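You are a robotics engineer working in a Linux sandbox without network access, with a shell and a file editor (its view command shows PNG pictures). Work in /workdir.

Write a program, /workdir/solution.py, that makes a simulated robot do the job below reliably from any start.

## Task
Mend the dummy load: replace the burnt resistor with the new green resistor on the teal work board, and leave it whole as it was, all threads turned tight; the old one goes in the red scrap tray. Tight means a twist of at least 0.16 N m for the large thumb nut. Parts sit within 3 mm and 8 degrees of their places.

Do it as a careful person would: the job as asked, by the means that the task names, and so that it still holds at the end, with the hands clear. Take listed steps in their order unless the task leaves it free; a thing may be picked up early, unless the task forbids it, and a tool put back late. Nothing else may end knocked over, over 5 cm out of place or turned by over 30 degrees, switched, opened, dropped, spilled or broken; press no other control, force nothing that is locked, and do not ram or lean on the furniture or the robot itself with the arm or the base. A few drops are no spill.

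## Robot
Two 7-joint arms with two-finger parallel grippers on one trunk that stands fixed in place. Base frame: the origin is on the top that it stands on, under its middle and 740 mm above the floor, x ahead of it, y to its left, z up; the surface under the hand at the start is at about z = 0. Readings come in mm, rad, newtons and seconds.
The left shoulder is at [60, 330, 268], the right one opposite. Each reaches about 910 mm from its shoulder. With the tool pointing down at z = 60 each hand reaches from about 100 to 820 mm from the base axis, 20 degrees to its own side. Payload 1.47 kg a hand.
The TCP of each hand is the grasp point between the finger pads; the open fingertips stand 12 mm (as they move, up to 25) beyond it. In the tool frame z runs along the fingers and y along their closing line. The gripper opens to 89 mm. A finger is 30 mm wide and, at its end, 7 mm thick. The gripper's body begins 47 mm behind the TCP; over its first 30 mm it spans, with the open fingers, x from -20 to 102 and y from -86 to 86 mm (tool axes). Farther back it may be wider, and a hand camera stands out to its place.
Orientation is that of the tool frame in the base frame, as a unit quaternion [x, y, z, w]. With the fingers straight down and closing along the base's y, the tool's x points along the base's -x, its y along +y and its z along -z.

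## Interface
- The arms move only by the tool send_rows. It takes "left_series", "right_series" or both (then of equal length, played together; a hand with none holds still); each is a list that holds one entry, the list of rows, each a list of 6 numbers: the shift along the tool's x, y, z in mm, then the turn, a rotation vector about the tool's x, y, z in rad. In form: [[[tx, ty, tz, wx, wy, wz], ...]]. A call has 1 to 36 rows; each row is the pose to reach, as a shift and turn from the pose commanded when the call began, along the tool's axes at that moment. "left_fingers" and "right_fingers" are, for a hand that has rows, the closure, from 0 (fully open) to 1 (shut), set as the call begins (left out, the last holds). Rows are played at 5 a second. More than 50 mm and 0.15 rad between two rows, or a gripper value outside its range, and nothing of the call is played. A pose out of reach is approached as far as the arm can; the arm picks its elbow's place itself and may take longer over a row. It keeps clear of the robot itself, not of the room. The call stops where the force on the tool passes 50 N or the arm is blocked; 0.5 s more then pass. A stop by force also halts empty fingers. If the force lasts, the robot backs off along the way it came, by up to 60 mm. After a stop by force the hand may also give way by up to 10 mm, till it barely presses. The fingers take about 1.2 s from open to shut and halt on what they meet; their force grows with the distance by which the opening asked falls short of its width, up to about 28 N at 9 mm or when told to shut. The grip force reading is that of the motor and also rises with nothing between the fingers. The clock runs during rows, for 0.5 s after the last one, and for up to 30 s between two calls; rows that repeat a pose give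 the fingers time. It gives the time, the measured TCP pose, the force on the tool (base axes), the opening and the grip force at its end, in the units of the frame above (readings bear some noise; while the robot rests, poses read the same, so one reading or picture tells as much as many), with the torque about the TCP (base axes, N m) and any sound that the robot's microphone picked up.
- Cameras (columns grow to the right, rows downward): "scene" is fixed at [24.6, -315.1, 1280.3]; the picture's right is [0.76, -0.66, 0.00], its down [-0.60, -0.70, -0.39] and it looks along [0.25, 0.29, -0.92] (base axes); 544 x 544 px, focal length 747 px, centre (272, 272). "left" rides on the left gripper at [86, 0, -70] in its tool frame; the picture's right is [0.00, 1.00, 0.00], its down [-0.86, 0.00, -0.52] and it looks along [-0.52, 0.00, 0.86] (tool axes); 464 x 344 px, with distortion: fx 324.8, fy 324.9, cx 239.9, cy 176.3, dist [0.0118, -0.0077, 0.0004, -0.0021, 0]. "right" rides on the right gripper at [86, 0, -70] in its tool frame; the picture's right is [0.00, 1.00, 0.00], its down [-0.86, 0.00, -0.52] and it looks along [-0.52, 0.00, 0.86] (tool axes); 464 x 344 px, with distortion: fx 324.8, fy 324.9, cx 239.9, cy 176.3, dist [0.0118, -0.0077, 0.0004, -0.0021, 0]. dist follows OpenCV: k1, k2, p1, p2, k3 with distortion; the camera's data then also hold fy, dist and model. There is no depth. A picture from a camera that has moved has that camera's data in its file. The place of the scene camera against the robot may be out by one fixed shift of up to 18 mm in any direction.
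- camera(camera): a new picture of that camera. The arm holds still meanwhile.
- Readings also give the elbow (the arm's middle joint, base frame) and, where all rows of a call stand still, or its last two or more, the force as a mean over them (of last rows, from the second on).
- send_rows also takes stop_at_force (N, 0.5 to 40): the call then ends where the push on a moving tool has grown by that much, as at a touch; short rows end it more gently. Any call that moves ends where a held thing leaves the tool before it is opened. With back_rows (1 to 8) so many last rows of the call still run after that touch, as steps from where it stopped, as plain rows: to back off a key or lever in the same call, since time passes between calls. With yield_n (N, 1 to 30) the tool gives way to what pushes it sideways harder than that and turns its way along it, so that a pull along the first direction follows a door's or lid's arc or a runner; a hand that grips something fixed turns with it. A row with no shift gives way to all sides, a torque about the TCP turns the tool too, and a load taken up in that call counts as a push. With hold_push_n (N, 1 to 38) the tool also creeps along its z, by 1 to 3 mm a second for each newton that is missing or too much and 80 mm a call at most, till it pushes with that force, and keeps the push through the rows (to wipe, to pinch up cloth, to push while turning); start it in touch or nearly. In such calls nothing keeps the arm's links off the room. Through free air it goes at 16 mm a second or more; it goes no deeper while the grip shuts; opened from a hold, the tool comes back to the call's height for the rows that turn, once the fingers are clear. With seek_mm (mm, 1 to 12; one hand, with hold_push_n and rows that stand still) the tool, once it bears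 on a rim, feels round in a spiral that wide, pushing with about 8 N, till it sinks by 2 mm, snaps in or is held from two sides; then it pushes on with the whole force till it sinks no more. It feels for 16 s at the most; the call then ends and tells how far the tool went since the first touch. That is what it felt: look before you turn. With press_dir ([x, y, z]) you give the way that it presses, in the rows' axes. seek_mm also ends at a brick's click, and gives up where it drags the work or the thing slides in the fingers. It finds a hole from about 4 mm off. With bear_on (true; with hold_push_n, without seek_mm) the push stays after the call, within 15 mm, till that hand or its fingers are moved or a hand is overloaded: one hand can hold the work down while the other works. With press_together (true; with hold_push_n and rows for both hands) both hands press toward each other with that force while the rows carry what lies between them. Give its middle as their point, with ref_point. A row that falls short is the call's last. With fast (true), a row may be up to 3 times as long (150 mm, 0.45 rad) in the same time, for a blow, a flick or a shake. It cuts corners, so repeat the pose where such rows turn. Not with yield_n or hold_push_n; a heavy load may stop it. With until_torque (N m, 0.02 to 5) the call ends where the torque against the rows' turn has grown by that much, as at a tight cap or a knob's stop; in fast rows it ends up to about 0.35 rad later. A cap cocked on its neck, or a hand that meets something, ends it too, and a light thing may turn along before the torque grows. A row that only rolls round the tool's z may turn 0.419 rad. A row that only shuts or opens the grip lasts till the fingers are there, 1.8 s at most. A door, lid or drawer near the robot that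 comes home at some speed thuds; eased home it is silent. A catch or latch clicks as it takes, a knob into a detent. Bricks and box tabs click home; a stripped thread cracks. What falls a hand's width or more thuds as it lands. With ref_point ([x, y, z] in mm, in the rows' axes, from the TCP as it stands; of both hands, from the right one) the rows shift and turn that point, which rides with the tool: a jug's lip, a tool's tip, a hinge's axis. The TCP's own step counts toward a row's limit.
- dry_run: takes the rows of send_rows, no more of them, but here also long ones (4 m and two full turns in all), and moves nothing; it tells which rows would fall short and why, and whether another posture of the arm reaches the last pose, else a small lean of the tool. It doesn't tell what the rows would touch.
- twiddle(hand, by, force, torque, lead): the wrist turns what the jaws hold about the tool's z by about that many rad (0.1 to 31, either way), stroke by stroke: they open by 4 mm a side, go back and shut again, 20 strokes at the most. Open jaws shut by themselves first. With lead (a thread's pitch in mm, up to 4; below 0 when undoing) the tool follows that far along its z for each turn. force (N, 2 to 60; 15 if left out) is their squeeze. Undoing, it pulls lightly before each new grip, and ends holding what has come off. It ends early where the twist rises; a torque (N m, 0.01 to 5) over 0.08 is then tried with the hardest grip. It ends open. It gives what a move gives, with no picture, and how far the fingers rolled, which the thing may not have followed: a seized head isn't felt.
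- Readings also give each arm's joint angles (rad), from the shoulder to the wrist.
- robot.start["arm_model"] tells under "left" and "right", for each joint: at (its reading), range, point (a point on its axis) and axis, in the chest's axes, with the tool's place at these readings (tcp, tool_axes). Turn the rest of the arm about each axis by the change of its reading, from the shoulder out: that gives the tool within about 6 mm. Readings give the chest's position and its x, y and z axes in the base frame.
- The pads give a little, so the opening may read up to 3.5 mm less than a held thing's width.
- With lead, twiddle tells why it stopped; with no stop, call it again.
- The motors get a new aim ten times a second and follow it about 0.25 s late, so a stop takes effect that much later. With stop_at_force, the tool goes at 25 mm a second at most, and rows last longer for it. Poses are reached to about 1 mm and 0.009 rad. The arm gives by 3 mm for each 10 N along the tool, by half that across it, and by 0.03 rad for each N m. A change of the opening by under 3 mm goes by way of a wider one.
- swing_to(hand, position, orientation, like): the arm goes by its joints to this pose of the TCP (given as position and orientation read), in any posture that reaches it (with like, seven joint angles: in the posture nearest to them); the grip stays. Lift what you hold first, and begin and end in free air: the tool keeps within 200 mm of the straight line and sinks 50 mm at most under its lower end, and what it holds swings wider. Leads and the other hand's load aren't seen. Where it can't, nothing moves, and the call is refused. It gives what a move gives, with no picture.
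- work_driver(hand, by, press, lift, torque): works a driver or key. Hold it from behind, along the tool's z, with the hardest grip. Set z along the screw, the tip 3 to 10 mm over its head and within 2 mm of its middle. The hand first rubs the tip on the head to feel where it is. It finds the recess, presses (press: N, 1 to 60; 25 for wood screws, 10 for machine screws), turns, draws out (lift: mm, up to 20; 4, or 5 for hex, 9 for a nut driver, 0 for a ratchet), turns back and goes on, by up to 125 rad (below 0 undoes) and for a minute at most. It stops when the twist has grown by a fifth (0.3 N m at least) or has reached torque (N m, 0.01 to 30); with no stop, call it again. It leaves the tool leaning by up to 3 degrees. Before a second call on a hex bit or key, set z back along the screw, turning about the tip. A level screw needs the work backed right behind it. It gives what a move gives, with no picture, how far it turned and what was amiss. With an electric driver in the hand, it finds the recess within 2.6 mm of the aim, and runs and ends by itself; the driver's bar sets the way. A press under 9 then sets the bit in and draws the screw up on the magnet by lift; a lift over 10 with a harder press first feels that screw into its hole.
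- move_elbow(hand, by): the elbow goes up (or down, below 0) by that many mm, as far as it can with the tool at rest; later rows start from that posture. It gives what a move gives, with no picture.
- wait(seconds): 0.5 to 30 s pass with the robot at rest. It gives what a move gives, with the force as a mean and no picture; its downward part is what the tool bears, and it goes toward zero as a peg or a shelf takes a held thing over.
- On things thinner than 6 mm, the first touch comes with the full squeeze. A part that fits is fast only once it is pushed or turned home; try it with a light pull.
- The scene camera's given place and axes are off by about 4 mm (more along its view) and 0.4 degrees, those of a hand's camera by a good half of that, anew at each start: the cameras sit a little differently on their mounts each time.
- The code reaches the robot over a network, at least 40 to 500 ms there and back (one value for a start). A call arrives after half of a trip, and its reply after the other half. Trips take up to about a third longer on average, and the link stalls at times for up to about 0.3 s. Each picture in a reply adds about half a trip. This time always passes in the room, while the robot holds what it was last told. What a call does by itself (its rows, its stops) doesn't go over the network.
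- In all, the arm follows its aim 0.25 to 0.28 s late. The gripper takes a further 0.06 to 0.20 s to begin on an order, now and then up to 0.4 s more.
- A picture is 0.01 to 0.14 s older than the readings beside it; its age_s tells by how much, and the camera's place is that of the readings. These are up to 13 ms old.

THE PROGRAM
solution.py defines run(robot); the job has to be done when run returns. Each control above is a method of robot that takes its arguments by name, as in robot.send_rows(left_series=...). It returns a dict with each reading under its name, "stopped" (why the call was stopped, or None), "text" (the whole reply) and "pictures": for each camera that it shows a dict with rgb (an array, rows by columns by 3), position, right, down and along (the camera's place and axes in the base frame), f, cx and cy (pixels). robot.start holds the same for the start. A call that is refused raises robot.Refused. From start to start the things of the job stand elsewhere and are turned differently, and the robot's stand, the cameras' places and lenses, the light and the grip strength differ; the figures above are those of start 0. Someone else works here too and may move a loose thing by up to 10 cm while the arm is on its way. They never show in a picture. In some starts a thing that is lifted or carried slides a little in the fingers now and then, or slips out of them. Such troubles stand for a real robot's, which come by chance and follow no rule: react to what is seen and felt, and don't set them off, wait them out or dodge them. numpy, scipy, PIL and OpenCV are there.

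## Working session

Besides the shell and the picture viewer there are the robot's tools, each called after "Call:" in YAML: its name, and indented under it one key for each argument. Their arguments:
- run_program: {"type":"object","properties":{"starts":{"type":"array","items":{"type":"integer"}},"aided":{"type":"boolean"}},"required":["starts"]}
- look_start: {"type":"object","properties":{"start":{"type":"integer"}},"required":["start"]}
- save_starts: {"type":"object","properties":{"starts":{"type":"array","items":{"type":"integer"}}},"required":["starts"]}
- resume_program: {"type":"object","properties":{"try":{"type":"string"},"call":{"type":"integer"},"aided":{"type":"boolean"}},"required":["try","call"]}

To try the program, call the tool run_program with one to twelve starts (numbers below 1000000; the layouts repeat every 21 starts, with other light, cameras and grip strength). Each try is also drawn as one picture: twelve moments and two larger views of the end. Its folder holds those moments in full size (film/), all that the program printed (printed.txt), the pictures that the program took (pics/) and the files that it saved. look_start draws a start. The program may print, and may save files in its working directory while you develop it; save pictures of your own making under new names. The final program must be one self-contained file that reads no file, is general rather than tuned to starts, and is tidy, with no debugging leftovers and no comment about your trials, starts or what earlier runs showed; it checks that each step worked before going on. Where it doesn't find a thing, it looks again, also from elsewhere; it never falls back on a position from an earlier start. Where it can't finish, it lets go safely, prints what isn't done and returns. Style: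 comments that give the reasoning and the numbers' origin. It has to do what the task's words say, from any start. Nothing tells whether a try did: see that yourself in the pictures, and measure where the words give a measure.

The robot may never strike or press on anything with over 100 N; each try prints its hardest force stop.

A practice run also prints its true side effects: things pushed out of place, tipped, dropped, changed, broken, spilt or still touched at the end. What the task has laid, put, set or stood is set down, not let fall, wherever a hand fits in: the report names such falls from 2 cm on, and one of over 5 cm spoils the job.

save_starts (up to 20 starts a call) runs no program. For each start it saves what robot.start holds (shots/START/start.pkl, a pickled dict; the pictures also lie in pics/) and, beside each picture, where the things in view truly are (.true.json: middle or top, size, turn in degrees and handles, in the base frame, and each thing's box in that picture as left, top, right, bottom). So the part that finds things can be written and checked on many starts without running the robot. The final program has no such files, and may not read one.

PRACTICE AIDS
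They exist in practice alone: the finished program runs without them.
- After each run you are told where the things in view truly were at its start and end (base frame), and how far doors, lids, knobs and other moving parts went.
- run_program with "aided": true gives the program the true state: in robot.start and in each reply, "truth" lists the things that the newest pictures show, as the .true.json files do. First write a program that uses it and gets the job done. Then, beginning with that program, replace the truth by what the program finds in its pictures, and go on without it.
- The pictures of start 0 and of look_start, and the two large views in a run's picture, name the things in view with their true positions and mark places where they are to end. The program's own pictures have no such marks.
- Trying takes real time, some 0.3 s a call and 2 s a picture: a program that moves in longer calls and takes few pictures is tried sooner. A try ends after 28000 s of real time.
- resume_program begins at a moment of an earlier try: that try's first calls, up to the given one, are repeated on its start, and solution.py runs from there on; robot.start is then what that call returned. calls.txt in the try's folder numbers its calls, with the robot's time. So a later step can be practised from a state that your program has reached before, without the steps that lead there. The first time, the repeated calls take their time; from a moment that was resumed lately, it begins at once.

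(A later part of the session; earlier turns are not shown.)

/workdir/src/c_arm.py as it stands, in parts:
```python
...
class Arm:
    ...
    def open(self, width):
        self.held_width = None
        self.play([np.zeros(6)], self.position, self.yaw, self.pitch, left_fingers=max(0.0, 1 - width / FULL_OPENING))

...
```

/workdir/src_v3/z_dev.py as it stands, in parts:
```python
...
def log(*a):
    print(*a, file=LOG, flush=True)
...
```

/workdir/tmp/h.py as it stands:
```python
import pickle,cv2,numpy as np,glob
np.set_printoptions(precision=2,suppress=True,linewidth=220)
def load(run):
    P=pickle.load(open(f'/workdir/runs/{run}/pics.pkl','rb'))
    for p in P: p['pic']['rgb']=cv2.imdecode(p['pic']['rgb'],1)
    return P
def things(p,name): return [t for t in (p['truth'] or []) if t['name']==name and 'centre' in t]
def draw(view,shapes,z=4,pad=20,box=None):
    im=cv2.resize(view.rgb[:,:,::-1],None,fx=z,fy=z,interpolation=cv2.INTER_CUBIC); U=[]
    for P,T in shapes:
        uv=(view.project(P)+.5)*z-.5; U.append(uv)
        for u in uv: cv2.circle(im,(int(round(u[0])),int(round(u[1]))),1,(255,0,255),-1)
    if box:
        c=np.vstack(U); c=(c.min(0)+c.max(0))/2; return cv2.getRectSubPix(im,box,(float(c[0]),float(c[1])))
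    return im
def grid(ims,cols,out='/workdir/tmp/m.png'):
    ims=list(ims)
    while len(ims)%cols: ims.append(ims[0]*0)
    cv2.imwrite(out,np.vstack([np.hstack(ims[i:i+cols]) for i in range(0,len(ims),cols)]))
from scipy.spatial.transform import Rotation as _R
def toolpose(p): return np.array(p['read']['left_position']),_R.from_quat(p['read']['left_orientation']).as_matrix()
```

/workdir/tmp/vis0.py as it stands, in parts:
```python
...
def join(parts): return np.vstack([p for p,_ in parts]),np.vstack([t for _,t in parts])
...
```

Call:
run_program:
  starts: [54,55,56,57,58,59,60,61,64,66,69,74]
  aided: true

```text
start 54: the program ran to its end; ended at 776 s after 454 calls; force stops 0; side effects: none; picture: runs/026_start54/film.png
truly, at the start (base frame, mm): green resistor middle [445.0, 147.0, 41.0], turned 67.0 degrees; vented cover middle [364.0, 136.0, 68.0], turned -90.0 degrees; large thumb nut middle [364.0, 179.0, 110.0], turned -90.0 degrees; large thumb nut middle [364.0, 93.0, 110.0], turned -90.0 degrees; red scrap tray top [439.0, -69.0, 13.0], turned 90.0 degrees; red scrap tray middle [439.0, -69.0, 22.0], turned -90.0 degrees; dummy load base middle [364.0, 128.0, 64.0], turned -90.0 degrees; dummy load leaflet middle [650.0, 157.0, 133.0], turned -89.0 degrees; teal work board middle [374.0, 136.0, 12.0], turned -90.0 degrees
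truly, at the end (base frame, mm): vented cover middle [365.0, 136.0, 68.0], turned -90.0 degrees; large thumb nut middle [364.0, 179.0, 110.0], turned 34.0 degrees; large thumb nut middle [364.0, 93.0, 110.0], turned 80.0 degrees; burnt resistor middle [439.0, -69.0, 45.0], turned -90.0 degrees; red scrap tray top [439.0, -69.0, 13.0], turned 90.0 degrees; dummy load base middle [364.0, 128.0, 64.0], turned -90.0 degrees; teal work board middle [374.0, 136.0, 12.0], turned -90.0 degrees; red scrap tray middle [439.0, -69.0, 22.0], turned -90.0 degrees; dummy load leaflet middle [650.0, 157.0, 133.0], turned -89.0 degrees
The dummy load is mended, and the burnt resistor is in the scrap tray.
wall 1295 sim 776 pics 59

start 55: the program ran to its end; ended at 817 s after 475 calls; force stops 0; side effects: none; picture: runs/026_start55/film.png
truly, at the start (base frame, mm): green resistor middle [272.0, 107.0, 41.0], turned 67.0 degrees; vented cover middle [364.0, 86.0, 68.0], turned -90.0 degrees; large thumb nut middle [364.0, 129.0, 110.0], turned -90.0 degrees; large thumb nut middle [364.0, 43.0, 110.0], turned -90.0 degrees; red scrap tray top [439.0, -119.0, 13.0], turned 90.0 degrees; red scrap tray middle [439.0, -119.0, 22.0], turned -90.0 degrees; dummy load base middle [364.0, 78.0, 64.0], turned -90.0 degrees; teal work board middle [374.0, 86.0, 12.0], turned -90.0 degrees; dummy load leaflet middle [652.0, 49.0, 133.0], turned -90.0 degrees; green t-shirt middle [329.0, -368.0, 42.0], its own corners (two of the hem, then the upper outer ends) [[293.0, -247.0, 2.0], [195.0, -401.0, 11.0], [265.0, -426.0, 11.0], [343.0, -314.0, 1.0]], the middle of its top edge [277.0, -473.0, 8.0], 12% lying open
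truly, at the end (base frame, mm): vented cover middle [365.0, 86.0, 68.0], turned -90.0 degrees; large thumb nut middle [364.0, 129.0, 110.0], turned 34.0 degrees; large thumb nut middle [364.0, 43.0, 110.0], turned -71.0 degrees; burnt resistor middle [439.0, -120.0, 45.0], turned -90.0 degrees; red scrap tray top [439.0, -119.0, 13.0], turned 90.0 degrees; dummy load base middle [364.0, 78.0, 64.0], turned -90.0 degrees; teal work board middle [374.0, 86.0, 12.0], turned -90.0 degrees; red scrap tray middle [439.0, -119.0, 22.0], turned -90.0 degrees; dummy load leaflet middle [652.0, 49.0, 133.0], turned -90.0 degrees
The second nut: it slipped out of the fingers. Trying again.
The dummy load is mended, and the burnt resistor is in the scrap tray.
wall 1238 sim 817 pics 62

start 56: the program ran to its end; ended at 804 s after 478 calls; force stops 0; side effects: none; picture: runs/026_start56/film.png
truly, at the start (base frame, mm): green resistor middle [226.0, 44.0, 41.0], turned 103.0 degrees; vented cover middle [364.0, 136.0, 68.0], turned -90.0 degrees; large thumb nut middle [364.0, 179.0, 110.0], turned -90.0 degrees; large thumb nut middle [364.0, 93.0, 110.0], turned -90.0 degrees; red scrap tray top [354.0, -120.0, 13.0], turned -54.0 degrees; red scrap tray middle [354.0, -120.0, 22.0], turned 126.0 degrees; dummy load base middle [364.0, 128.0, 64.0], turned -90.0 degrees; teal work board middle [374.0, 136.0, 12.0], turned -90.0 degrees; dummy load leaflet middle [658.0, 106.0, 133.0], turned -89.0 degrees; green t-shirt middle [329.0, -318.0, 42.0], its own corners (two of the hem, then the upper outer ends) [[293.0, -197.0, 2.0], [195.0, -351.0, 11.0], [265.0, -376.0, 11.0], [343.0, -264.0, 1.0]], the middle of its top edge [277.0, -423.0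, 8.0], 12% lying open; orange t-shirt middle [278.0, 598.0, 51.0], its own corners (two of the hem, then the upper outer ends) [[279.0, 684.0, 1.0], [250.0, 646.0, 2.0], [187.0, 520.0, 1.0], [207.0, 664.0, 1.0]], the middle of its top edge [241.0, 544.0, 77.0], 11% lying open
truly, at the end (base frame, mm): vented cover middle [365.0, 136.0, 68.0], turned -90.0 degrees; large thumb nut middle [364.0, 179.0, 110.0], turned 37.0 degrees; large thumb nut middle [364.0, 93.0, 110.0], turned 34.0 degrees; burnt resistor middle [354.0, -121.0, 45.0], turned -54.0 degrees; red scrap tray top [354.0, -120.0, 13.0], turned -54.0 degrees; dummy load base middle [364.0, 128.0, 64.0], turned -90.0 degrees; teal work board middle [374.0, 136.0, 12.0], turned -90.0 degrees; red scrap tray middle [354.0, -120.0, 22.0], turned 126.0 degrees; dummy load leaflet middle [658.0, 106.0, 133.0], turned -89.0 degrees
The dummy load is mended, and the burnt resistor is in the scrap tray.
wall 1295 sim 804 pics 63

start 57: the program ran to its end; ended at 850 s after 462 calls; force stops 0; side effects: none; picture: runs/026_start57/film.png
truly, at the start (base frame, mm): green resistor middle [365.0, 166.0, 41.0], turned -32.0 degrees; vented cover middle [314.0, 36.0, 68.0], turned -90.0 degrees; large thumb nut middle [314.0, 79.0, 110.0], turned -90.0 degrees; large thumb nut middle [314.0, -7.0, 110.0], turned -90.0 degrees; red scrap tray top [337.0, -181.0, 13.0], turned 163.0 degrees; dummy load base middle [314.0, 28.0, 64.0], turned -90.0 degrees; teal work board middle [324.0, 36.0, 12.0], turned -90.0 degrees; red scrap tray middle [337.0, -181.0, 22.0], turned -17.0 degrees; dummy load leaflet middle [615.0, 78.0, 133.0], turned -89.0 degrees; green t-shirt middle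 [278.0, -418.0, 42.0], its own corners (two of the hem, then the upper outer ends) [[242.0, -297.0, 2.0], [145.0, -451.0, 11.0], [215.0, -476.0, 11.0], [292.0, -365.0, 1.0]], the middle of its top edge [227.0, -523.0, 8.0], 12% lying open; orange t-shirt middle [228.0, 498.0, 51.0], its own corners (two of the hem, then the upper outer ends) [[229.0, 584.0, 1.0], [200.0, 546.0, 2.0], [137.0, 420.0, 1.0], [158.0, 564.0, 1.0]], the middle of its top edge [191.0, 444.0, 77.0], 11% lying open
truly, at the end (base frame, mm): vented cover middle [314.0, 36.0, 68.0], turned -90.0 degrees; large thumb nut middle [314.0, 79.0, 110.0], turned 97.0 degrees; large thumb nut middle [314.0, -7.0, 110.0], turned -27.0 degrees; burnt resistor middle [337.0, -181.0, 45.0], turned -17.0 degrees; red scrap tray top [337.0, -181.0, 13.0], turned 163.0 degrees; dummy load base middle [314.0, 28.0, 64.0], turned -90.0 degrees; teal work board middle [324.0, 36.0, 12.0], turned -90.0 degrees; red scrap tray middle [337.0, -181.0, 22.0], turned -17.0 degrees; dummy load leaflet middle [615.0, 78.0, 133.0], turned -89.0 degrees
The dummy load is mended, and the burnt resistor is in the scrap tray.
wall 1349 sim 850 pics 57

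start 58: the program ran to its end; ended at 954 s after 505 calls; force stops 0; side effects: none; picture: runs/026_start58/film.png
truly, at the start (base frame, mm): green resistor middle [305.0, -136.0, 41.0], turned -114.0 degrees; vented cover middle [364.0, 136.0, 68.0], turned -90.0 degrees; large thumb nut middle [364.0, 179.0, 110.0], turned -90.0 degrees; large thumb nut middle [364.0, 93.0, 110.0], turned -90.0 degrees; red scrap tray top [210.0, -13.0, 12.0], turned -81.0 degrees; dummy load base middle [364.0, 128.0, 64.0], turned -90.0 degrees; teal work board middle [374.0, 136.0, 12.0], turned -90.0 degrees; red scrap tray middle [209.0, -13.0, 21.0], turned 99.0 degrees; green t-shirt middle [328.0, -318.0, 42.0], its own corners (two of the hem, then the upper outer ends) [[292.0, -197.0, 2.0], [195.0, -351.0, 11.0], [265.0, -376.0, 11.0], [342.0, -265.0, 1.0]], the middle of its top edge [277.0, -423.0, 8.0], 12% lying open; dummy load leaflet middle [667.0, 54.0, 133.0], turned -91.0 degrees
truly, at the end (base frame, mm): vented cover middle [364.0, 137.0, 68.0], turned -90.0 degrees; large thumb nut middle [364.0, 179.0, 110.0], turned -9.0 degrees; large thumb nut middle [364.0, 93.0, 110.0], turned 36.0 degrees; burnt resistor middle [180.0, -17.0, 32.0], turned -82.0 degrees; red scrap tray top [208.0, -13.0, 12.0], turned -82.0 degrees; dummy load base middle [364.0, 128.0, 64.0], turned -90.0 degrees; teal work board middle [374.0, 136.0, 12.0], turned -90.0 degrees; red scrap tray middle [206.0, -13.0, 21.0], turned 98.0 degrees; dummy load leaflet middle [667.0, 54.0, 133.0], turned -91.0 degrees
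The dummy load is mended, and the burnt resistor is in the scrap tray.
wall 1516 sim 954 pics 72

start 59: the program ran to its end; ended at 813 s after 459 calls; force stops 0; side effects: none; picture: runs/026_start59/film.png
truly, at the start (base frame, mm): green resistor middle [243.0, 52.0, 41.0], turned 65.0 degrees; vented cover middle [364.0, 36.0, 68.0], turned -90.0 degrees; large thumb nut middle [364.0, 79.0, 110.0], turned -90.0 degrees; large thumb nut middle [364.0, -7.0, 110.0], turned -90.0 degrees; red scrap tray top [363.0, -203.0, 13.0], turned 146.0 degrees; red scrap tray middle [363.0, -203.0, 22.0], turned -34.0 degrees; dummy load base middle [364.0, 28.0, 64.0], turned -90.0 degrees; teal work board middle [374.0, 36.0, 12.0], turned -90.0 degrees; dummy load leaflet middle [656.0, 57.0, 133.0], turned -93.0 degrees; green t-shirt middle [329.0, -418.0, 42.0], its own corners (two of the hem, then the upper outer ends) [[293.0, -297.0, 2.0], [195.0, -451.0, 11.0], [265.0, -476.0, 11.0], [343.0, -364.0, 1.0]], the middle of its top edge [277.0, -523.0, 8.0], 12% lying open
truly, at the end (base frame, mm): vented cover middle [363.0, 35.0, 68.0], turned -90.0 degrees; large thumb nut middle [364.0, 79.0, 110.0], turned 50.0 degrees; large thumb nut middle [364.0, -7.0, 110.0], turned -33.0 degrees; burnt resistor middle [362.0, -204.0, 45.0], turned -34.0 degrees; red scrap tray top [363.0, -203.0, 13.0], turned 146.0 degrees; dummy load base middle [364.0, 28.0, 64.0], turned -90.0 degrees; teal work board middle [374.0, 36.0, 12.0], turned -90.0 degrees; red scrap tray middle [363.0, -203.0, 22.0], turned -34.0 degrees; dummy load leaflet middle [656.0, 57.0, 133.0], turned -93.0 degrees
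The cover: it slipped out of the fingers. Trying again.
The dummy load is mended, and the burnt resistor is in the scrap tray.
wall 1213 sim 812 pics 60

start 60: the program ran to its end; ended at 914 s after 459 calls; force stops 0; side effects: none; picture: runs/026_start60/film.png
truly, at the start (base frame, mm): green resistor middle [361.0, -45.0, 41.0], turned 41.0 degrees; vented cover middle [364.0, 136.0, 68.0], turned -90.0 degrees; large thumb nut middle [364.0, 179.0, 110.0], turned -90.0 degrees; large thumb nut middle [364.0, 93.0, 110.0], turned -90.0 degrees; red scrap tray top [439.0, -69.0, 13.0], turned 90.0 degrees; red scrap tray middle [439.0, -69.0, 22.0], turned -90.0 degrees; dummy load base middle [364.0, 128.0, 64.0], turned -90.0 degrees; teal work board middle [374.0, 136.0, 12.0], turned -90.0 degrees; green t-shirt middle [328.0, -318.0, 42.0], its own corners (two of the hem, then the upper outer ends) [[292.0, -197.0, 2.0], [195.0, -351.0, 11.0], [265.0, -376.0, 11.0], [342.0, -265.0, 1.0]], the middle of its top edge [277.0, -423.0, 8.0], 12% lying open; orange t-shirt middle [278.0, 598.0, 51.0], its own corners (two of the hem, then the upper outer ends) [[279.0, 684.0, 1.0], [250.0, 646.0, 2.0], [187.0, 520.0, 1.0], [208.0, 664.0, 1.0]], the middle of its top edge [241.0, 544.0, 77.0], 11% lying open; dummy load leaflet middle [665.0, 128.0, 133.0], turned -89.0 degrees
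truly, at the end (base frame, mm): vented cover middle [364.0, 136.0, 68.0], turned -90.0 degrees; large thumb nut middle [364.0, 179.0, 110.0], turned 127.0 degrees; large thumb nut middle [364.0, 93.0, 110.0], turned -54.0 degrees; burnt resistor middle [439.0, -70.0, 45.0], turned -90.0 degrees; red scrap tray top [439.0, -69.0, 13.0], turned 90.0 degrees; dummy load base middle [364.0, 128.0, 64.0], turned -90.0 degrees; teal work board middle [374.0, 136.0, 12.0], turned -90.0 degrees; red scrap tray middle [439.0, -69.0, 22.0], turned -90.0 degrees; dummy load leaflet middle [665.0, 128.0, 133.0], turned -89.0 degrees
The dummy load is mended, and the burnt resistor is in the scrap tray.
wall 1372 sim 914 pics 57

start 61: the program ran to its end; ended at 891 s after 444 calls; force stops 0; side effects: none; picture: runs/026_start61/film.png
truly, at the start (base frame, mm): green resistor middle [245.0, 41.0, 41.0], turned 161.0 degrees; vented cover middle [364.0, 36.0, 68.0], turned -90.0 degrees; large thumb nut middle [364.0, 79.0, 110.0], turned -90.0 degrees; large thumb nut middle [364.0, -7.0, 110.0], turned -90.0 degrees; red scrap tray top [244.0, -52.0, 13.0], turned 157.0 degrees; dummy load base middle [364.0, 28.0, 64.0], turned -90.0 degrees; teal work board middle [374.0, 36.0, 12.0], turned -90.0 degrees; red scrap tray middle [244.0, -52.0, 22.0], turned -23.0 degrees; orange t-shirt middle [278.0, 498.0, 51.0], its own corners (two of the hem, then the upper outer ends) [[279.0, 584.0, 1.0], [250.0, 546.0, 2.0], [187.0, 420.0, 1.0], [208.0, 564.0, 1.0]], the middle of its top edge [241.0, 444.0, 77.0], 11% lying open; dummy load leaflet middle [653.0, 19.0, 133.0], turned -92.0 degrees; folded blue t-shirt middle [583.0, 487.0, 29.0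], turned -89.0 degrees; folded blue t-shirt middle [588.0, 493.0, 10.0], turned -91.0 degrees
truly, at the end (base frame, mm): vented cover middle [364.0, 35.0, 68.0], turned -90.0 degrees; large thumb nut middle [364.0, 79.0, 110.0], turned 0.0 degrees; large thumb nut middle [364.0, -7.0, 110.0], turned 100.0 degrees; burnt resistor middle [243.0, -52.0, 45.0], turned -23.0 degrees; red scrap tray top [244.0, -52.0, 13.0], turned 157.0 degrees; dummy load base middle [364.0, 28.0, 64.0], turned -90.0 degrees; teal work board middle [374.0, 36.0, 12.0], turned -90.0 degrees; red scrap tray middle [244.0, -52.0, 22.0], turned -23.0 degrees; dummy load leaflet middle [653.0, 19.0, 133.0], turned -92.0 degrees
The dummy load is mended, and the burnt resistor is in the scrap tray.
wall 1285 sim 890 pics 57

start 64: the program ran to its end; ended at 804 s after 452 calls; force stops 0; side effects: none; picture: runs/026_start64/film.png
truly, at the start (base frame, mm): green resistor middle [223.0, -65.0, 41.0], turned -83.0 degrees; vented cover middle [364.0, 36.0, 68.0], turned -90.0 degrees; large thumb nut middle [364.0, 79.0, 110.0], turned -90.0 degrees; large thumb nut middle [364.0, -7.0, 110.0], turned -90.0 degrees; red scrap tray top [397.0, -171.0, 13.0], turned -20.0 degrees; red scrap tray middle [397.0, -171.0, 22.0], turned 160.0 degrees; dummy load base middle [364.0, 28.0, 64.0], turned -90.0 degrees; teal work board middle [374.0, 36.0, 12.0], turned -90.0 degrees; dummy load leaflet middle [664.0, 28.0, 133.0], turned -91.0 degrees; green t-shirt middle [329.0, -418.0, 42.0], its own corners (two of the hem, then the upper outer ends) [[293.0, -297.0, 2.0], [195.0, -451.0, 11.0], [265.0, -476.0, 11.0], [343.0, -364.0, 1.0]], the middle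 of its top edge [277.0, -523.0, 8.0], 12% lying open
truly, at the end (base frame, mm): vented cover middle [365.0, 36.0, 68.0], turned -90.0 degrees; large thumb nut middle [365.0, 79.0, 110.0], turned 89.0 degrees; large thumb nut middle [364.0, -7.0, 110.0], turned 55.0 degrees; burnt resistor middle [397.0, -172.0, 45.0], turned -20.0 degrees; dummy load base middle [364.0, 28.0, 64.0], turned -90.0 degrees; teal work board middle [374.0, 36.0, 12.0], turned -90.0 degrees; red scrap tray middle [397.0, -171.0, 22.0], turned 160.0 degrees; dummy load leaflet middle [664.0, 28.0, 133.0], turned -91.0 degrees
The dummy load is mended, and the burnt resistor is in the scrap tray.
wall 1249 sim 804 pics 58

start 66: the program ran to its end; ended at 840 s after 470 calls; force stops 0; side effects: none; picture: runs/026_start66/film.png
truly, at the start (base frame, mm): green resistor middle [404.0, 270.0, 41.0], turned -74.0 degrees; vented cover middle [364.0, 136.0, 68.0], turned -90.0 degrees; large thumb nut middle [364.0, 179.0, 110.0], turned -90.0 degrees; large thumb nut middle [364.0, 93.0, 110.0], turned -90.0 degrees; red scrap tray top [401.0, -61.0, 13.0], turned -33.0 degrees; red scrap tray middle [401.0, -61.0, 22.0], turned 147.0 degrees; dummy load leaflet middle [654.0, 118.0, 133.0], turned -92.0 degrees; dummy load base middle [364.0, 128.0, 64.0], turned -90.0 degrees; teal work board middle [374.0, 136.0, 12.0], turned -90.0 degrees; orange t-shirt middle [278.0, 598.0, 51.0], its own corners (two of the hem, then the upper outer ends) [[279.0, 684.0, 1.0], [250.0, 646.0, 2.0], [187.0, 520.0, 1.0], [208.0, 664.0, 1.0]], the middle of its top edge [241.0, 544.0, 77.0], 11% lying open; folded blue t-shirt middle [583.0, 587.0, 29.0], turned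 -89.0 degrees; folded blue t-shirt middle [588.0, 593.0, 10.0], turned -91.0 degrees; green t-shirt middle [328.0, -318.0, 42.0], its own corners (two of the hem, then the upper outer ends) [[292.0, -197.0, 2.0], [195.0, -351.0, 11.0], [265.0, -376.0, 11.0], [342.0, -265.0, 1.0]], the middle of its top edge [277.0, -423.0, 8.0], 12% lying open
truly, at the end (base frame, mm): vented cover middle [364.0, 137.0, 68.0], turned -90.0 degrees; large thumb nut middle [364.0, 179.0, 110.0], turned 79.0 degrees; large thumb nut middle [363.0, 93.0, 110.0], turned -10.0 degrees; burnt resistor middle [402.0, -59.0, 45.0], turned -34.0 degrees; red scrap tray top [401.0, -61.0, 13.0], turned -33.0 degrees; dummy load base middle [364.0, 128.0, 64.0], turned -90.0 degrees; teal work board middle [374.0, 136.0, 12.0], turned -90.0 degrees; red scrap tray middle [401.0, -61.0, 22.0], turned 147.0 degrees; dummy load leaflet middle [654.0, 118.0, 133.0], turned -92.0 degrees
The dummy load is mended, and the burnt resistor is in the scrap tray.
wall 1300 sim 840 pics 61

start 69: the program ran to its end; ended at 783 s after 470 calls; force stops 0; side effects: none; picture: runs/026_start69/film.png
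truly, at the start (base frame, mm): green resistor middle [328.0, -224.0, 41.0], turned -135.0 degrees; vented cover middle [364.0, 36.0, 68.0], turned -90.0 degrees; large thumb nut middle [364.0, 79.0, 110.0], turned -90.0 degrees; large thumb nut middle [364.0, -7.0, 110.0], turned -90.0 degrees; red scrap tray top [439.0, -169.0, 13.0], turned 90.0 degrees; red scrap tray middle [439.0, -169.0, 22.0], turned -90.0 degrees; dummy load base middle [364.0, 28.0, 64.0], turned -90.0 degrees; teal work board middle [374.0, 36.0, 12.0], turned -90.0 degrees; green t-shirt middle [329.0, -418.0, 42.0], its own corners (two of the hem, then the upper outer ends) [[293.0, -297.0, 2.0], [195.0, -451.0, 11.0], [265.0, -476.0, 11.0], [343.0, -364.0, 1.0]], the middle of its top edge [277.0, -523.0, 8.0], 12% lying open; dummy load leaflet middle [663.0, 51.0, 133.0], turned -90.0 degrees
truly, at the end (base frame, mm): vented cover middle [364.0, 36.0, 68.0], turned -90.0 degrees; large thumb nut middle [364.0, 79.0, 110.0], turned -32.0 degrees; large thumb nut middle [364.0, -7.0, 110.0], turned 59.0 degrees; burnt resistor middle [439.0, -168.0, 45.0], turned -90.0 degrees; red scrap tray top [439.0, -169.0, 13.0], turned 90.0 degrees; dummy load base middle [364.0, 28.0, 64.0], turned -90.0 degrees; teal work board middle [374.0, 36.0, 12.0], turned -90.0 degrees; red scrap tray middle [439.0, -169.0, 22.0], turned -90.0 degrees; dummy load leaflet middle [663.0, 51.0, 133.0], turned -90.0 degrees
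The first nut: it slipped out of the fingers. Trying again.
The dummy load is mended, and the burnt resistor is in the scrap tray.
wall 1183 sim 783 pics 61

start 74: the program ran to its end; ended at 834 s after 463 calls; force stops 0; side effects: none; picture: runs/026_start74/film.png
truly, at the start (base frame, mm): green resistor middle [351.0, 163.0, 41.0], turned 104.0 degrees; vented cover middle [314.0, 36.0, 68.0], turned -90.0 degrees; large thumb nut middle [314.0, 79.0, 110.0], turned -90.0 degrees; large thumb nut middle [314.0, -7.0, 110.0], turned -90.0 degrees; red scrap tray top [326.0, -180.0, 13.0], turned -157.0 degrees; dummy load leaflet middle [612.0, 73.0, 133.0], turned -90.0 degrees; dummy load base middle [314.0, 28.0, 64.0], turned -90.0 degrees; red scrap tray middle [326.0, -180.0, 22.0], turned 23.0 degrees; teal work board middle [324.0, 36.0, 12.0], turned -90.0 degrees; folded blue t-shirt middle [533.0, 487.0, 29.0], turned -89.0 degrees; orange t-shirt middle [228.0, 498.0, 51.0], its own corners (two of the hem, then the upper outer ends) [[229.0, 584.0, 1.0], [200.0, 546.0, 2.0], [137.0, 420.0, 1.0], [158.0, 564.0, 1.0]], the middle of its top edge [191.0, 444.0, 77.0], 11% lying open; folded blue t-shirt middle [538.0, 493.0, 10.0], turned -91.0 degrees; green t-shirt middle [278.0, -418.0, 42.0], its own corners (two of the hem, then the upper outer ends) [[242.0, -297.0, 2.0], [145.0, -451.0, 11.0], [215.0, -476.0, 11.0], [292.0, -365.0, 1.0]], the middle of its top edge [227.0, -523.0, 8.0], 12% lying open
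truly, at the end (base frame, mm): vented cover middle [315.0, 35.0, 68.0], turned -90.0 degrees; large thumb nut middle [314.0, 79.0, 110.0], turned 101.0 degrees; large thumb nut middle [314.0, -7.0, 110.0], turned -21.0 degrees; burnt resistor middle [326.0, -179.0, 45.0], turned 23.0 degrees; red scrap tray top [326.0, -180.0, 13.0], turned -157.0 degrees; dummy load base middle [314.0, 28.0, 64.0], turned -90.0 degrees; teal work board middle [324.0, 36.0, 12.0], turned -90.0 degrees; red scrap tray middle [326.0, -180.0, 22.0], turned 23.0 degrees; dummy load leaflet middle [612.0, 73.0, 133.0], turned -90.0 degrees
The dummy load is mended, and the burnt resistor is in the scrap tray.
wall 1298 sim 834 pics 59
```

```bash
cd /workdir; python3 - <<'E'
import glob,re
for f in sorted(glob.glob('runs/026*/log.txt')):
    L=open(f).read().split('\n')
    for i,l in enumerate(L):
        if ' twiddle ' in l:
            T=[]
            for x in L[i+2:]:
                if 'left_fingers\': 0.6' in x: break
                T.append(float(re.search(r'Tz (\S+)',x).group(1)))
            print(f[5:16],re.search(r"rolled: [\d.]+",l).group(0),re.search(r"stopped: (.{0,22})",l+'stopped: -').group(1),len(T),'max',max(T),'min',min(T),' '.join('%.0f'%(100*t) for t in T))
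E
grep -h -o "'heard[^']*'" runs/026*/log.txt | sort | uniq -c; grep -E "cand (burnt|scrap)|==.*burnt|!!" runs/026_start58/log.txt | cut -c1-240
```

```text
026_start54 rolled: 0.768 the twist at the wrist 7 max 0.5 min -0.05 -5 36 35 50 45 36 35
026_start54 rolled: 0.768 the twist at the wrist 18 max 0.48 min -0.05 4 36 27 27 18 20 17 6 8 4 2 -5 25 39 44 48 34 34
026_start55 rolled: 0.803 the twist at the wrist 18 max 0.44 min -0.13 12 44 41 35 35 26 28 20 22 23 15 9 5 -3 4 -13 19 38
026_start55 rolled: 0.017 the twist at the wrist 7 max 0.43 min 0.14 14 34 43 38 31 38 39
026_start56 rolled: 0.646 the twist at the wrist 8 max 0.5 min -0.06 -6 22 50 45 37 40 36 30
026_start56 rolled: 0.785 the twist at the wrist 17 max 0.46 min -0.07 -4 35 30 26 26 23 18 17 8 3 1 -7 6 37 46 43 37
026_start57 rolled: 0.192 the twist at the wrist 10 max 0.45 min -0.03 -3 0 -3 21 41 42 45 44 45 29
026_start57 rolled: 0.768 the twist at the wrist 19 max 0.37 min -0.08 -4 33 26 19 20 20 15 12 7 5 5 -2 -8 23 28 37 33 37 32
026_start58 rolled: 0.506 the twist at the wrist 7 max 0.45 min 0.05 5 37 36 40 45 37 37
026_start58 rolled: 0.384 the twist at the wrist 16 max 0.53 min -0.04 -4 30 33 12 13 13 16 11 9 5 -3 6 30 35 37 53
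026_start59 rolled: 0.175 the twist at the wrist 13 max 0.53 min -0.07 -4 12 11 4 3 -7 15 34 45 53 43 31 34
026_start59 rolled: 0.873 the twist at the wrist 7 max 0.46 min -0.01 -1 35 41 43 37 46 39
026_start60 rolled: 0.017 the twist at the wrist 7 max 0.47 min -0.04 -4 40 36 42 47 37 28
026_start60 rolled: 0.367 the twist at the wrist 17 max 0.45 min -0.05 0 29 22 23 18 16 13 6 2 6 -5 20 35 45 37 44 38
026_start61 rolled: 0.192 the twist at the wrist 15 max 0.43 min -0.08 -8 17 16 8 11 2 -3 -7 25 37 33 43 42 39 35
026_start61 rolled: 0.96 the twist at the wrist 7 max 0.49 min -0.02 -2 29 40 44 49 40 39
026_start64 rolled: 0.192 the twist at the wrist 14 max 0.44 min -0.05 -3 10 13 8 3 -2 -5 16 33 36 28 38 36 44
026_start64 rolled: 0.89 the twist at the wrist 8 max 0.46 min -0.08 -8 6 37 39 46 45 43 36
026_start66 rolled: 0.942 the twist at the wrist 7 max 0.44 min 0.01 1 36 34 35 44 44 39
026_start66 rolled: 0.367 the twist at the wrist 19 max 0.54 min -0.09 5 25 24 23 22 13 17 7 6 5 -1 -9 24 36 29 54 47 32 34
026_start69 rolled: 0.192 the twist at the wrist 9 max 0.49 min -0.08 -6 -8 16 28 31 49 42 40 41
026_start69 rolled: 0.89 the twist at the wrist 9 max 0.42 min 0.03 3 36 27 42 38 29 27 33 28
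026_start74 rolled: 0.96 the twist at the wrist 9 max 0.47 min -0.07 -4 -7 11 37 38 47 36 30 29
026_start74 rolled: 0.297 the twist at the wrist 17 max 0.46 min -0.11 2 23 20 10 17 12 3 6 0 -11 24 36 44 46 45 39 38
      2 'heard: thud'
  cand scrap tray [] 
  cand scrap tray [('0.75/0.47', [203.6, 3.9, 35.0], [0.99, 0.12, 0.0])] err [-5.4 16.9  1. ] tilt 10
  cand scrap tray [('1.10/0.56', [204.6, -13.7, 35.0], [-0.14, 0.99, 0.0])] err [-4.4 -0.7  1. ] tilt 10
== t390 reach_for burnt resistor
== t396 pick_up burnt resistor
  cand scrap tray [('1.22/0.64', [207.0, -12.7, 35.0], [0.16, -0.99, 0.0]), ('1.22/0.63', [207.0, -12.7, 35.0], [-0.16, 0.99, 0.0])] err [-1.   0.3  1. ] tilt 10
  cand scrap tray [('1.06/0.39', [207.3, -12.4, 35.0], [0.18, -0.98, 0.0]), ('1.02/0.38', [208.2, -17.0, 35.0], [-0.18, 0.98, 0.0])] err [-0.7  0.6  1. ] tilt 10
  cand scrap tray [('1.11/0.61', [206.7, -12.6, 35.0], [0.17, -0.99, 0.0]), ('1.11/0.59', [206.7, -12.6, 35.0], [-0.17, 0.99, 0.0])] err [-1.3  0.4  1. ] tilt 10
  cand burnt resistor [] 
  cand burnt resistor [('0.63/0.36', [353.0, -87.6, 32.0], [0.6, -0.55, 0.57]), ('0.65/0.32', [346.9, -85.3, 41.4], [0.28, -0.41, 0.87]), ('0.65/0.32', [347.0, -85.3, 41.4], [0.29, -0.41, 0.87])] err [175.  -70.6  -1. ] tilt 64
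  cand burnt resistor [('0.56/0.36', [304.9, -197.0, 32.4], [-0.13, 0.48, 0.87])] err [ 126.9 -180.    -0.6] tilt 64
  cand burnt resistor [('0.56/0.18', [209.6, -100.5, 32.4], [0.1, -0.49, 0.87])] err [ 31.6 -83.5  -0.6] tilt 64
  cand burnt resistor [('0.58/0.54', [219.1, -88.1, 31.5], [0.5, -0.29, 0.82]), ('0.57/0.53', [224.5, -91.1, 40.3], [0.5, -0.29, 0.82]), ('0.56/0.34', [225.0, -87.1, 32.4], [0.37, -0.34, 0.87])] err [ 41.1 -71.1  -1.5] tilt 64
  cand burnt resistor [('0.71/0.42', [170.1, 363.7, 23.0], [-0.86, 0.09, 0.49]), ('0.90/0.31', [168.2, 365.2, 9.3], [-0.99, 0.15, 0.0]), ('0.90/0.31', [168.2, 365.2, 9.3], [0.99, -0.15, 0.0])] err [ -7.9 380.7 -10. ] tilt 64
  cand burnt resistor [('1.03/0.30', [172.3, 65.2, 9.3], [0.99, 0.14, 0.0]), ('1.03/0.30', [172.3, 65.2, 9.3], [-0.99, -0.14, 0.0]), ('0.77/0.35', [176.5, 67.1, 24.1], [0.85, 0.16, 0.5])] err [ -5.7  82.2 -23.7] tilt 64
  cand burnt resistor [('0.84/0.82', [179.7, -15.6, 37.1], [-0.86, -0.13, 0.5]), ('0.86/0.64', [174.2, -21.8, 24.1], [-0.86, -0.11, 0.5]), ('1.02/0.41', [166.2, -27.1, 9.3], [-0.97, -0.24, 0.0])] err [1.7 1.4 4.1] tilt 64
  cand burnt resistor [('0.84/0.77', [179.8, -16.5, 37.1], [-0.85, -0.14, 0.5]), ('0.84/0.73', [179.7, -16.5, 37.1], [-0.85, -0.14, 0.5]), ('0.85/0.59', [183.2, -15.9, 45.4], [-0.49, -0.09, 0.87])] err [1.8 0.5 4.1] tilt 64
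== t465 put_in_tray burnt resistor
  cand scrap tray [('1.10/0.55', [205.3, -13.0, 35.0], [0.15, -0.99, 0.0]), ('1.10/0.55', [205.3, -13.0, 35.0], [-0.15, 0.99, 0.0])] err [-0.7 -0.   1. ] tilt 9
  cand burnt resistor [('0.85/0.59', [184.5, -15.7, 45.4], [-0.5, -0.07, 0.87]), ('0.84/0.59', [181.3, -16.2, 37.1], [-0.86, -0.12, 0.5]), ('0.84/0.58', [181.2, -16.2, 37.1], [-0.86, -0.12, 0.5])] err [ 4.5  1.3 13.4] tilt 67
```

```bash
cd /workdir; cat tmp/dump.py | head -30; grep -n "^PIC" runs/026_start58/log.txt | sed -n '24,40p;62,72p'
```

```text
import pickle,sys,cv2,numpy as np
# dump.py out cols scale  run:tag[:k] ...
out,cols,sc=sys.argv[1],int(sys.argv[2]),float(sys.argv[3]); ims=[]
for a in sys.argv[4:]:
    run,tag,*k=a.split(':'); P=pickle.load(open(f'runs/{run}/pics.pkl','rb'))
    S=[(i,p) for i,p in enumerate(P) if (p['tag']==tag if not tag.isdigit() else i==int(tag))]
    if k: S=[S[int(j)] for j in k[0].split(',') if int(j)<len(S)]
    for i,p in S:
        im=cv2.imdecode(p['pic']['rgb'],1)[:,:,::-1].copy(); im=cv2.resize(im,(int(464*sc),int(344*sc)),interpolation=cv2.INTER_CUBIC)
        cv2.putText(im,f"{run[4:]} {i} {p['tag']}",(3,12),0,0.4,(0,255,255),1); ims.append(im)
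while len(ims)%cols: ims.append(ims[0]*0)
cv2.imwrite(out,np.vstack([np.hstack(ims[i:i+cols]) for i in range(0,len(ims),cols)]))
209:PIC 23 scrap_burnt>find>find>confirm
224:PIC 24 scrap_burnt>put_in_tray>find>confirm
229:PIC 25 scrap_burnt>put_in_tray>stays
236:PIC 26 scrap_burnt>put_in_tray>find>confirm
239:PIC 27 scrap_burnt>put_in_tray>find>confirm
242:PIC 28 scrap_burnt>put_in_tray>find>confirm
246:PIC 29 scrap_burnt>put_in_tray>find>find>confirm
249:PIC 30 scrap_burnt>put_in_tray>find>look_down
252:PIC 31 scrap_burnt>put_in_tray>find>confirm
255:PIC 32 scrap_burnt>put_in_tray>find>confirm
258:PIC 33 scrap_burnt>put_in_tray>find>look_down
261:PIC 34 scrap_burnt>put_in_tray>find>look_down
264:PIC 35 scrap_burnt>put_in_tray>find>confirm
267:PIC 36 scrap_burnt>put_in_tray>find>confirm
271:PIC 37 scrap_burnt>find>confirm
276:PIC 38 find>confirm
281:PIC 39 pick_up>reach_for>stays
456:PIC 61 pick_up>reach_for>stays
459:PIC 62 pick_up>reach_for>stays
469:PIC 63 screw_on>insert>measure_grip
472:PIC 64 screw_on>insert>measure_grip
478:PIC 65 screw_on>insert>measure_grip
544:PIC 66 screw_on>confirm_home>find>confirm
548:PIC 67 check_result>find>confirm
553:PIC 68 check_result>find>confirm
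556:PIC 69 check_result>find>confirm
559:PIC 70 check_result>confirm_home>find>confirm
562:PIC 71 check_result>confirm_home>find>confirm
```

```bash
cd /workdir; python3 tmp/dump.py tmp/o.png 3 1 026_start58:25 026_start58:26 026_start58:27 026_start58:28 026_start58:36 026_start58:68; sed -n 228,243p runs/026_start58/log.txt | cut -c1-200
```

```text
#212 t409.5 send_rows {'stop_at_force': 4} p [207.7 -11.1 124.2] yaw -81 q3 0.3 q7 -0.3 F [-0.1  0.  -0.8] Tz 0.01 w 19.2 
PIC 25 scrap_burnt>put_in_tray>stays
  cand scrap tray [('1.06/0.39', [207.3, -12.4, 35.0], [0.18, -0.98, 0.0]), ('1.02/0.38', [208.2, -17.0, 35.0], [-0.18, 0.98, 0.0])] err [-0.7  0.6  1. ] tilt 10
#214 t412.4 send_rows {'stop_at_force': 4} p [206.6 -11.8  90. ] yaw -81 q3 0.4 q7 -0.3 F [-0.4  0.6 -1.6] Tz 0.0 w 19.2 
#215 t414.3 send_rows {'stop_at_force': 3} p [206.7 -11.7  79.5] yaw -81 q3 0.4 q7 -0.3 F [-0.4  0.2  0.4] Tz 0.0 w 19.2 ["stopped in row 5 (left hand): the force on the tool changed by as much as was
#216 t415.7 send_rows {'left_fingers': 0.63} p [206.7 -11.7  79.4] yaw -81 q3 0.4 q7 -0.3 F [-0.1  0.1  0.2] Tz -0.01 w 33.2 
#218 t418.0 send_rows {} p [206.8 -11.7 215.1] yaw -81 q3 0.3 q7 -0.3 F [-0.2  0.2 -0.2] Tz -0.01 w 33.2 
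#219 t419.2 send_rows {} p [207.  -13.1 214.9] yaw -80 q3 0.3 q7 -0.3 F [-0.7 -0.4 -0.9] Tz 0.01 w 33.2 
PIC 26 scrap_burnt>put_in_tray>find>confirm
  cand scrap tray [('1.11/0.61', [206.7, -12.6, 35.0], [0.17, -0.99, 0.0]), ('1.11/0.59', [206.7, -12.6, 35.0], [-0.17, 0.99, 0.0])] err [-1.3  0.4  1. ] tilt 10
#222 t421.6 send_rows {} p [207.4 -12.6 215.2] yaw -66 q3 0.4 q7 -0.1 F [ 0.2  0.6 -0.5] Tz 0.01 w 33.2 
PIC 27 scrap_burnt>put_in_tray>find>confirm
  cand burnt resistor [] 
#225 t426.8 send_rows {} p [207.5 -13.  215.3] yaw -180 q3 0.1 q7 -2.0 F [1.3 0.  0.3] Tz 0.01 w 33.2 
PIC 28 scrap_burnt>put_in_tray>find>confirm
  cand burnt resistor [('0.63/0.36', [353.0, -87.6, 32.0], [0.6, -0.55, 0.57]), ('0.65/0.32', [346.9, -85.3, 41.4], [0.28, -0.41, 0.87]), ('0.65/0.32', [347.0, -85.3, 41.4], [0.29, -0.41, 0.87])] err 
```

View /workdir/tmp/o.png

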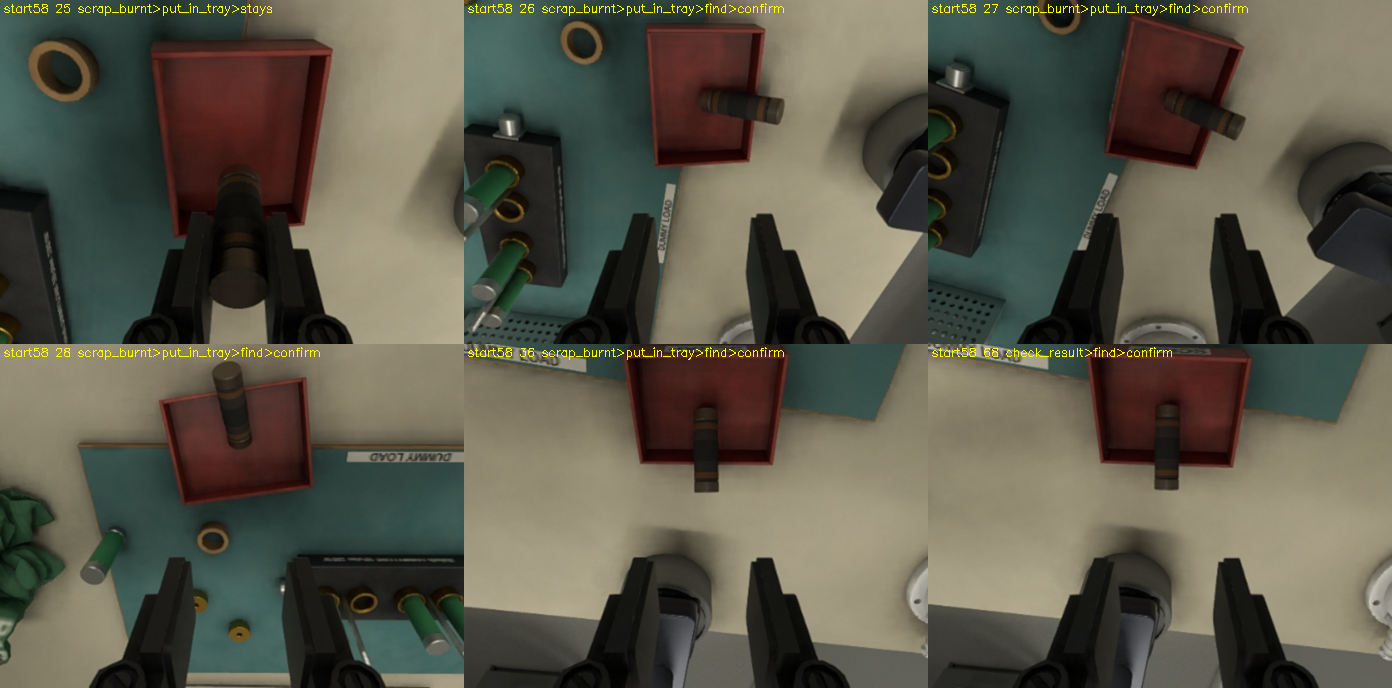

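```bash
cd /workdir; ls start0 start0/pics shots | head -40; grep -rl -i "goal" start0 shots pics runs/026_start58 2>/dev/null | head; python3 - <<'E'
import json,glob
f=sorted(glob.glob('/workdir/shots/*/pics/*scene*.true.json'))[0]
T=json.load(open(f))
for t in (T if isinstance(T,list) else T.values()): print(str(t)[:600])
E
```

```text
shots:
0
1
10
107
11
12
13
14
15
16
17
18
19
2
22
3
4
424243
5
5003
6
7
777777
8
9
99999

start0:
pics

start0/pics:
000_left.json
000_left.png
000_right.json
000_right.png
000_scene.json
000_scene.png
shots/3/start.pkl
shots/22/start.pkl
shots/18/start.pkl
runs/026_start58/solution.py
0.0
[{'name': 'green resistor', 'centre': [233.0, -31.0, 41.0], 'size': [19.0, 19.0, 64.0], 'yaw': -142.0, 'tilt': 0, 'foot_top_z': [9.0, 73.0], 'box': [249, 350, 262, 371]}, {'name': 'vented cover', 'centre': [364.0, 86.0, 68.0], 'size': [164.0, 46.0, 70.0], 'yaw': -90.0, 'tilt': 0, 'foot_top_z': [33.0, 103.0], 'box': [228, 213, 311, 309]}, {'name': 'large thumb nut', 'centre': [364.0, 129.0, 110.0], 'size': [26.0, 26.0, 14.0], 'yaw': -90.0, 'tilt': 0, 'foot_top_z': [103.0, 117.0], 'box': [245, 225, 260, 241]}, {'name': 'large thumb nut', 'centre': [364.0, 43.0, 110.0], 'size': [26.0, 26.0, 14.0]
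```

View /workdir/start0/pics/000_right.png

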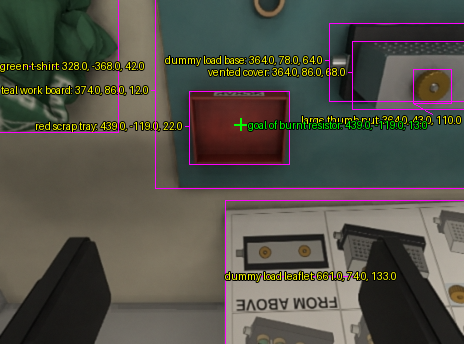

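```bash
cd /workdir; cat tmp/h3.py | head -40; sed -n 1,40p tmp/t41.py
```

```text
import sys; sys.path.insert(0,'/workdir/tmp')
from h import *
exec(''.join(open('/workdir/src/'+f).read() for f in 'a_head.py b_vision.py c_arm.py d_bench.py e_job.py'.split()))
def mkview(p,mount,bt):
    t,R=toolpose(p); v=View(p['pic'],t+R@(CAMERA_PLACE+mount[:3]),R@turn(mount[3:])@CAMERA_AXES,bt); v.tool=t,R; v.rgb=p["pic"]["rgb"]; return v
from t36 import *
from multiprocessing import Pool
def one(n):
    run,i,p,mount,bt,t=D[n]
    v=view(p,mount,bt); b=bench_for(run,p); c=np.array(t['centre'])
    F=b.candidates(b.burnt,v)
    if not F: return '%d:-'%n
    e=np.linalg.norm(F[0][1].centre-c)
    return '%d:%s%.2f'%(n,'' if e<3.5 else 'X%.0f/'%e,F[0][2])
if __name__=='__main__':
    cv2.setNumThreads(1)
    with Pool(2) as P: out=P.map(one,range(len(D)),chunksize=14)
    for k in range(0,len(out),14): print('  ',' '.join(out[k:k+14]))
```

```bash
cd /workdir; cat tmp/h.py; cat tmp/t36.py
```

```text
import pickle,cv2,numpy as np,glob
np.set_printoptions(precision=2,suppress=True,linewidth=220)
def load(run):
    P=pickle.load(open(f'/workdir/runs/{run}/pics.pkl','rb'))
    for p in P: p['pic']['rgb']=cv2.imdecode(p['pic']['rgb'],1)
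    return P
def things(p,name): return [t for t in (p['truth'] or []) if t['name']==name and 'centre' in t]
def draw(view,shapes,z=4,pad=20,box=None):
    im=cv2.resize(view.rgb[:,:,::-1],None,fx=z,fy=z,interpolation=cv2.INTER_CUBIC); U=[]
    for P,T in shapes:
        uv=(view.project(P)+.5)*z-.5; U.append(uv)
        for u in uv: cv2.circle(im,(int(round(u[0])),int(round(u[1]))),1,(255,0,255),-1)
    if box:
        c=np.vstack(U); c=(c.min(0)+c.max(0))/2; return cv2.getRectSubPix(im,box,(float(c[0]),float(c[1])))
    return im
def grid(ims,cols,out='/workdir/tmp/m.png'):
    ims=list(ims)
    while len(ims)%cols: ims.append(ims[0]*0)
    cv2.imwrite(out,np.vstack([np.hstack(ims[i:i+cols]) for i in range(0,len(ims),cols)]))
from scipy.spatial.transform import Rotation as _R
def toolpose(p): return np.array(p['read']['left_position']),_R.from_quat(p['read']['left_orientation']).as_matrix()
from t34 import *
import sys,collections,time
def disc(n): return cv2.getStructuringElement(cv2.MORPH_ELLIPSE,(n,n))
def mk(K,O=5):
    def f(r,b,light):
        dull=(r>0.2)&(r<0.78)&(b>-0.33)&(b<0.05)&(light<0.2)
        ends=cv2.morphologyEx((dull&(r-b>0.46)).astype(np.uint8),cv2.MORPH_OPEN,disc(O))
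        return dull&(cv2.morphologyEx(ends,cv2.MORPH_CLOSE,disc(K),borderType=cv2.BORDER_CONSTANT,borderValue=0)>0)
    return f
old=lambda r,b,light:(r>0.2)&(r<0.75)&(b>-0.33)&(b<0.05)&(light<0.15)
CH={}
def bench_for(run,p):
    if run not in CH:
        ch=Chart.__new__(Chart); vars(ch).update(pickle.load(open(f'/workdir/runs/{run}/state.pkl','rb'))[2])
        P=pickle.load(open(f'/workdir/runs/{run}/pics.pkl','rb'))
        CH[run]=ch,P
    ch,P=CH[run]; b=Bench(None); b.chart=ch
    i=[k for k,q in enumerate(P) if q['read']==p['read']][0]
    def last(name):
        for q in P[i::-1]:
            T=things(q,name)
            if T: return T[0]
    def pose(t,z): return Pose(at_height(t['centre'],z),level(np.radians(t.get('yaw',0))))
    t=last('dummy load base'); b.load.kind=OPEN_LOAD; b.load.pose=Pose(at_height(np.array(t['centre'])+[0,8,0],33),level(-np.pi/2))
    b.tray.pose=pose(last('red scrap tray'),35); b.cover.pose=pose(last('vented cover'),79)
    return b
if __name__=='__main__':
  print(D[0][5]); 
  for name,f in [('old',old),('61',mk(61)),('91',mk(91))]:
    COLOURS['burnt']=f; res=collections.defaultdict(list); t0=time.time()
    for n,(run,i,p,mount,bt,t) in enumerate(D):
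        v=view(p,mount,bt); b=bench_for(run,p); c=np.array(t['centre'])
        F=b.candidates(b.burnt,v)
        if not F: res[run].append('%d:-'%n); continue
        e=np.linalg.norm(F[0][1].centre-c)
        res[run].append('%d:%s%.2f'%(n,'' if e<3 else 'X%.0f/'%e,F[0][2]))
    print(name,time.time()-t0)
    for r in res: print('  ',r,' '.join(res[r]))
```

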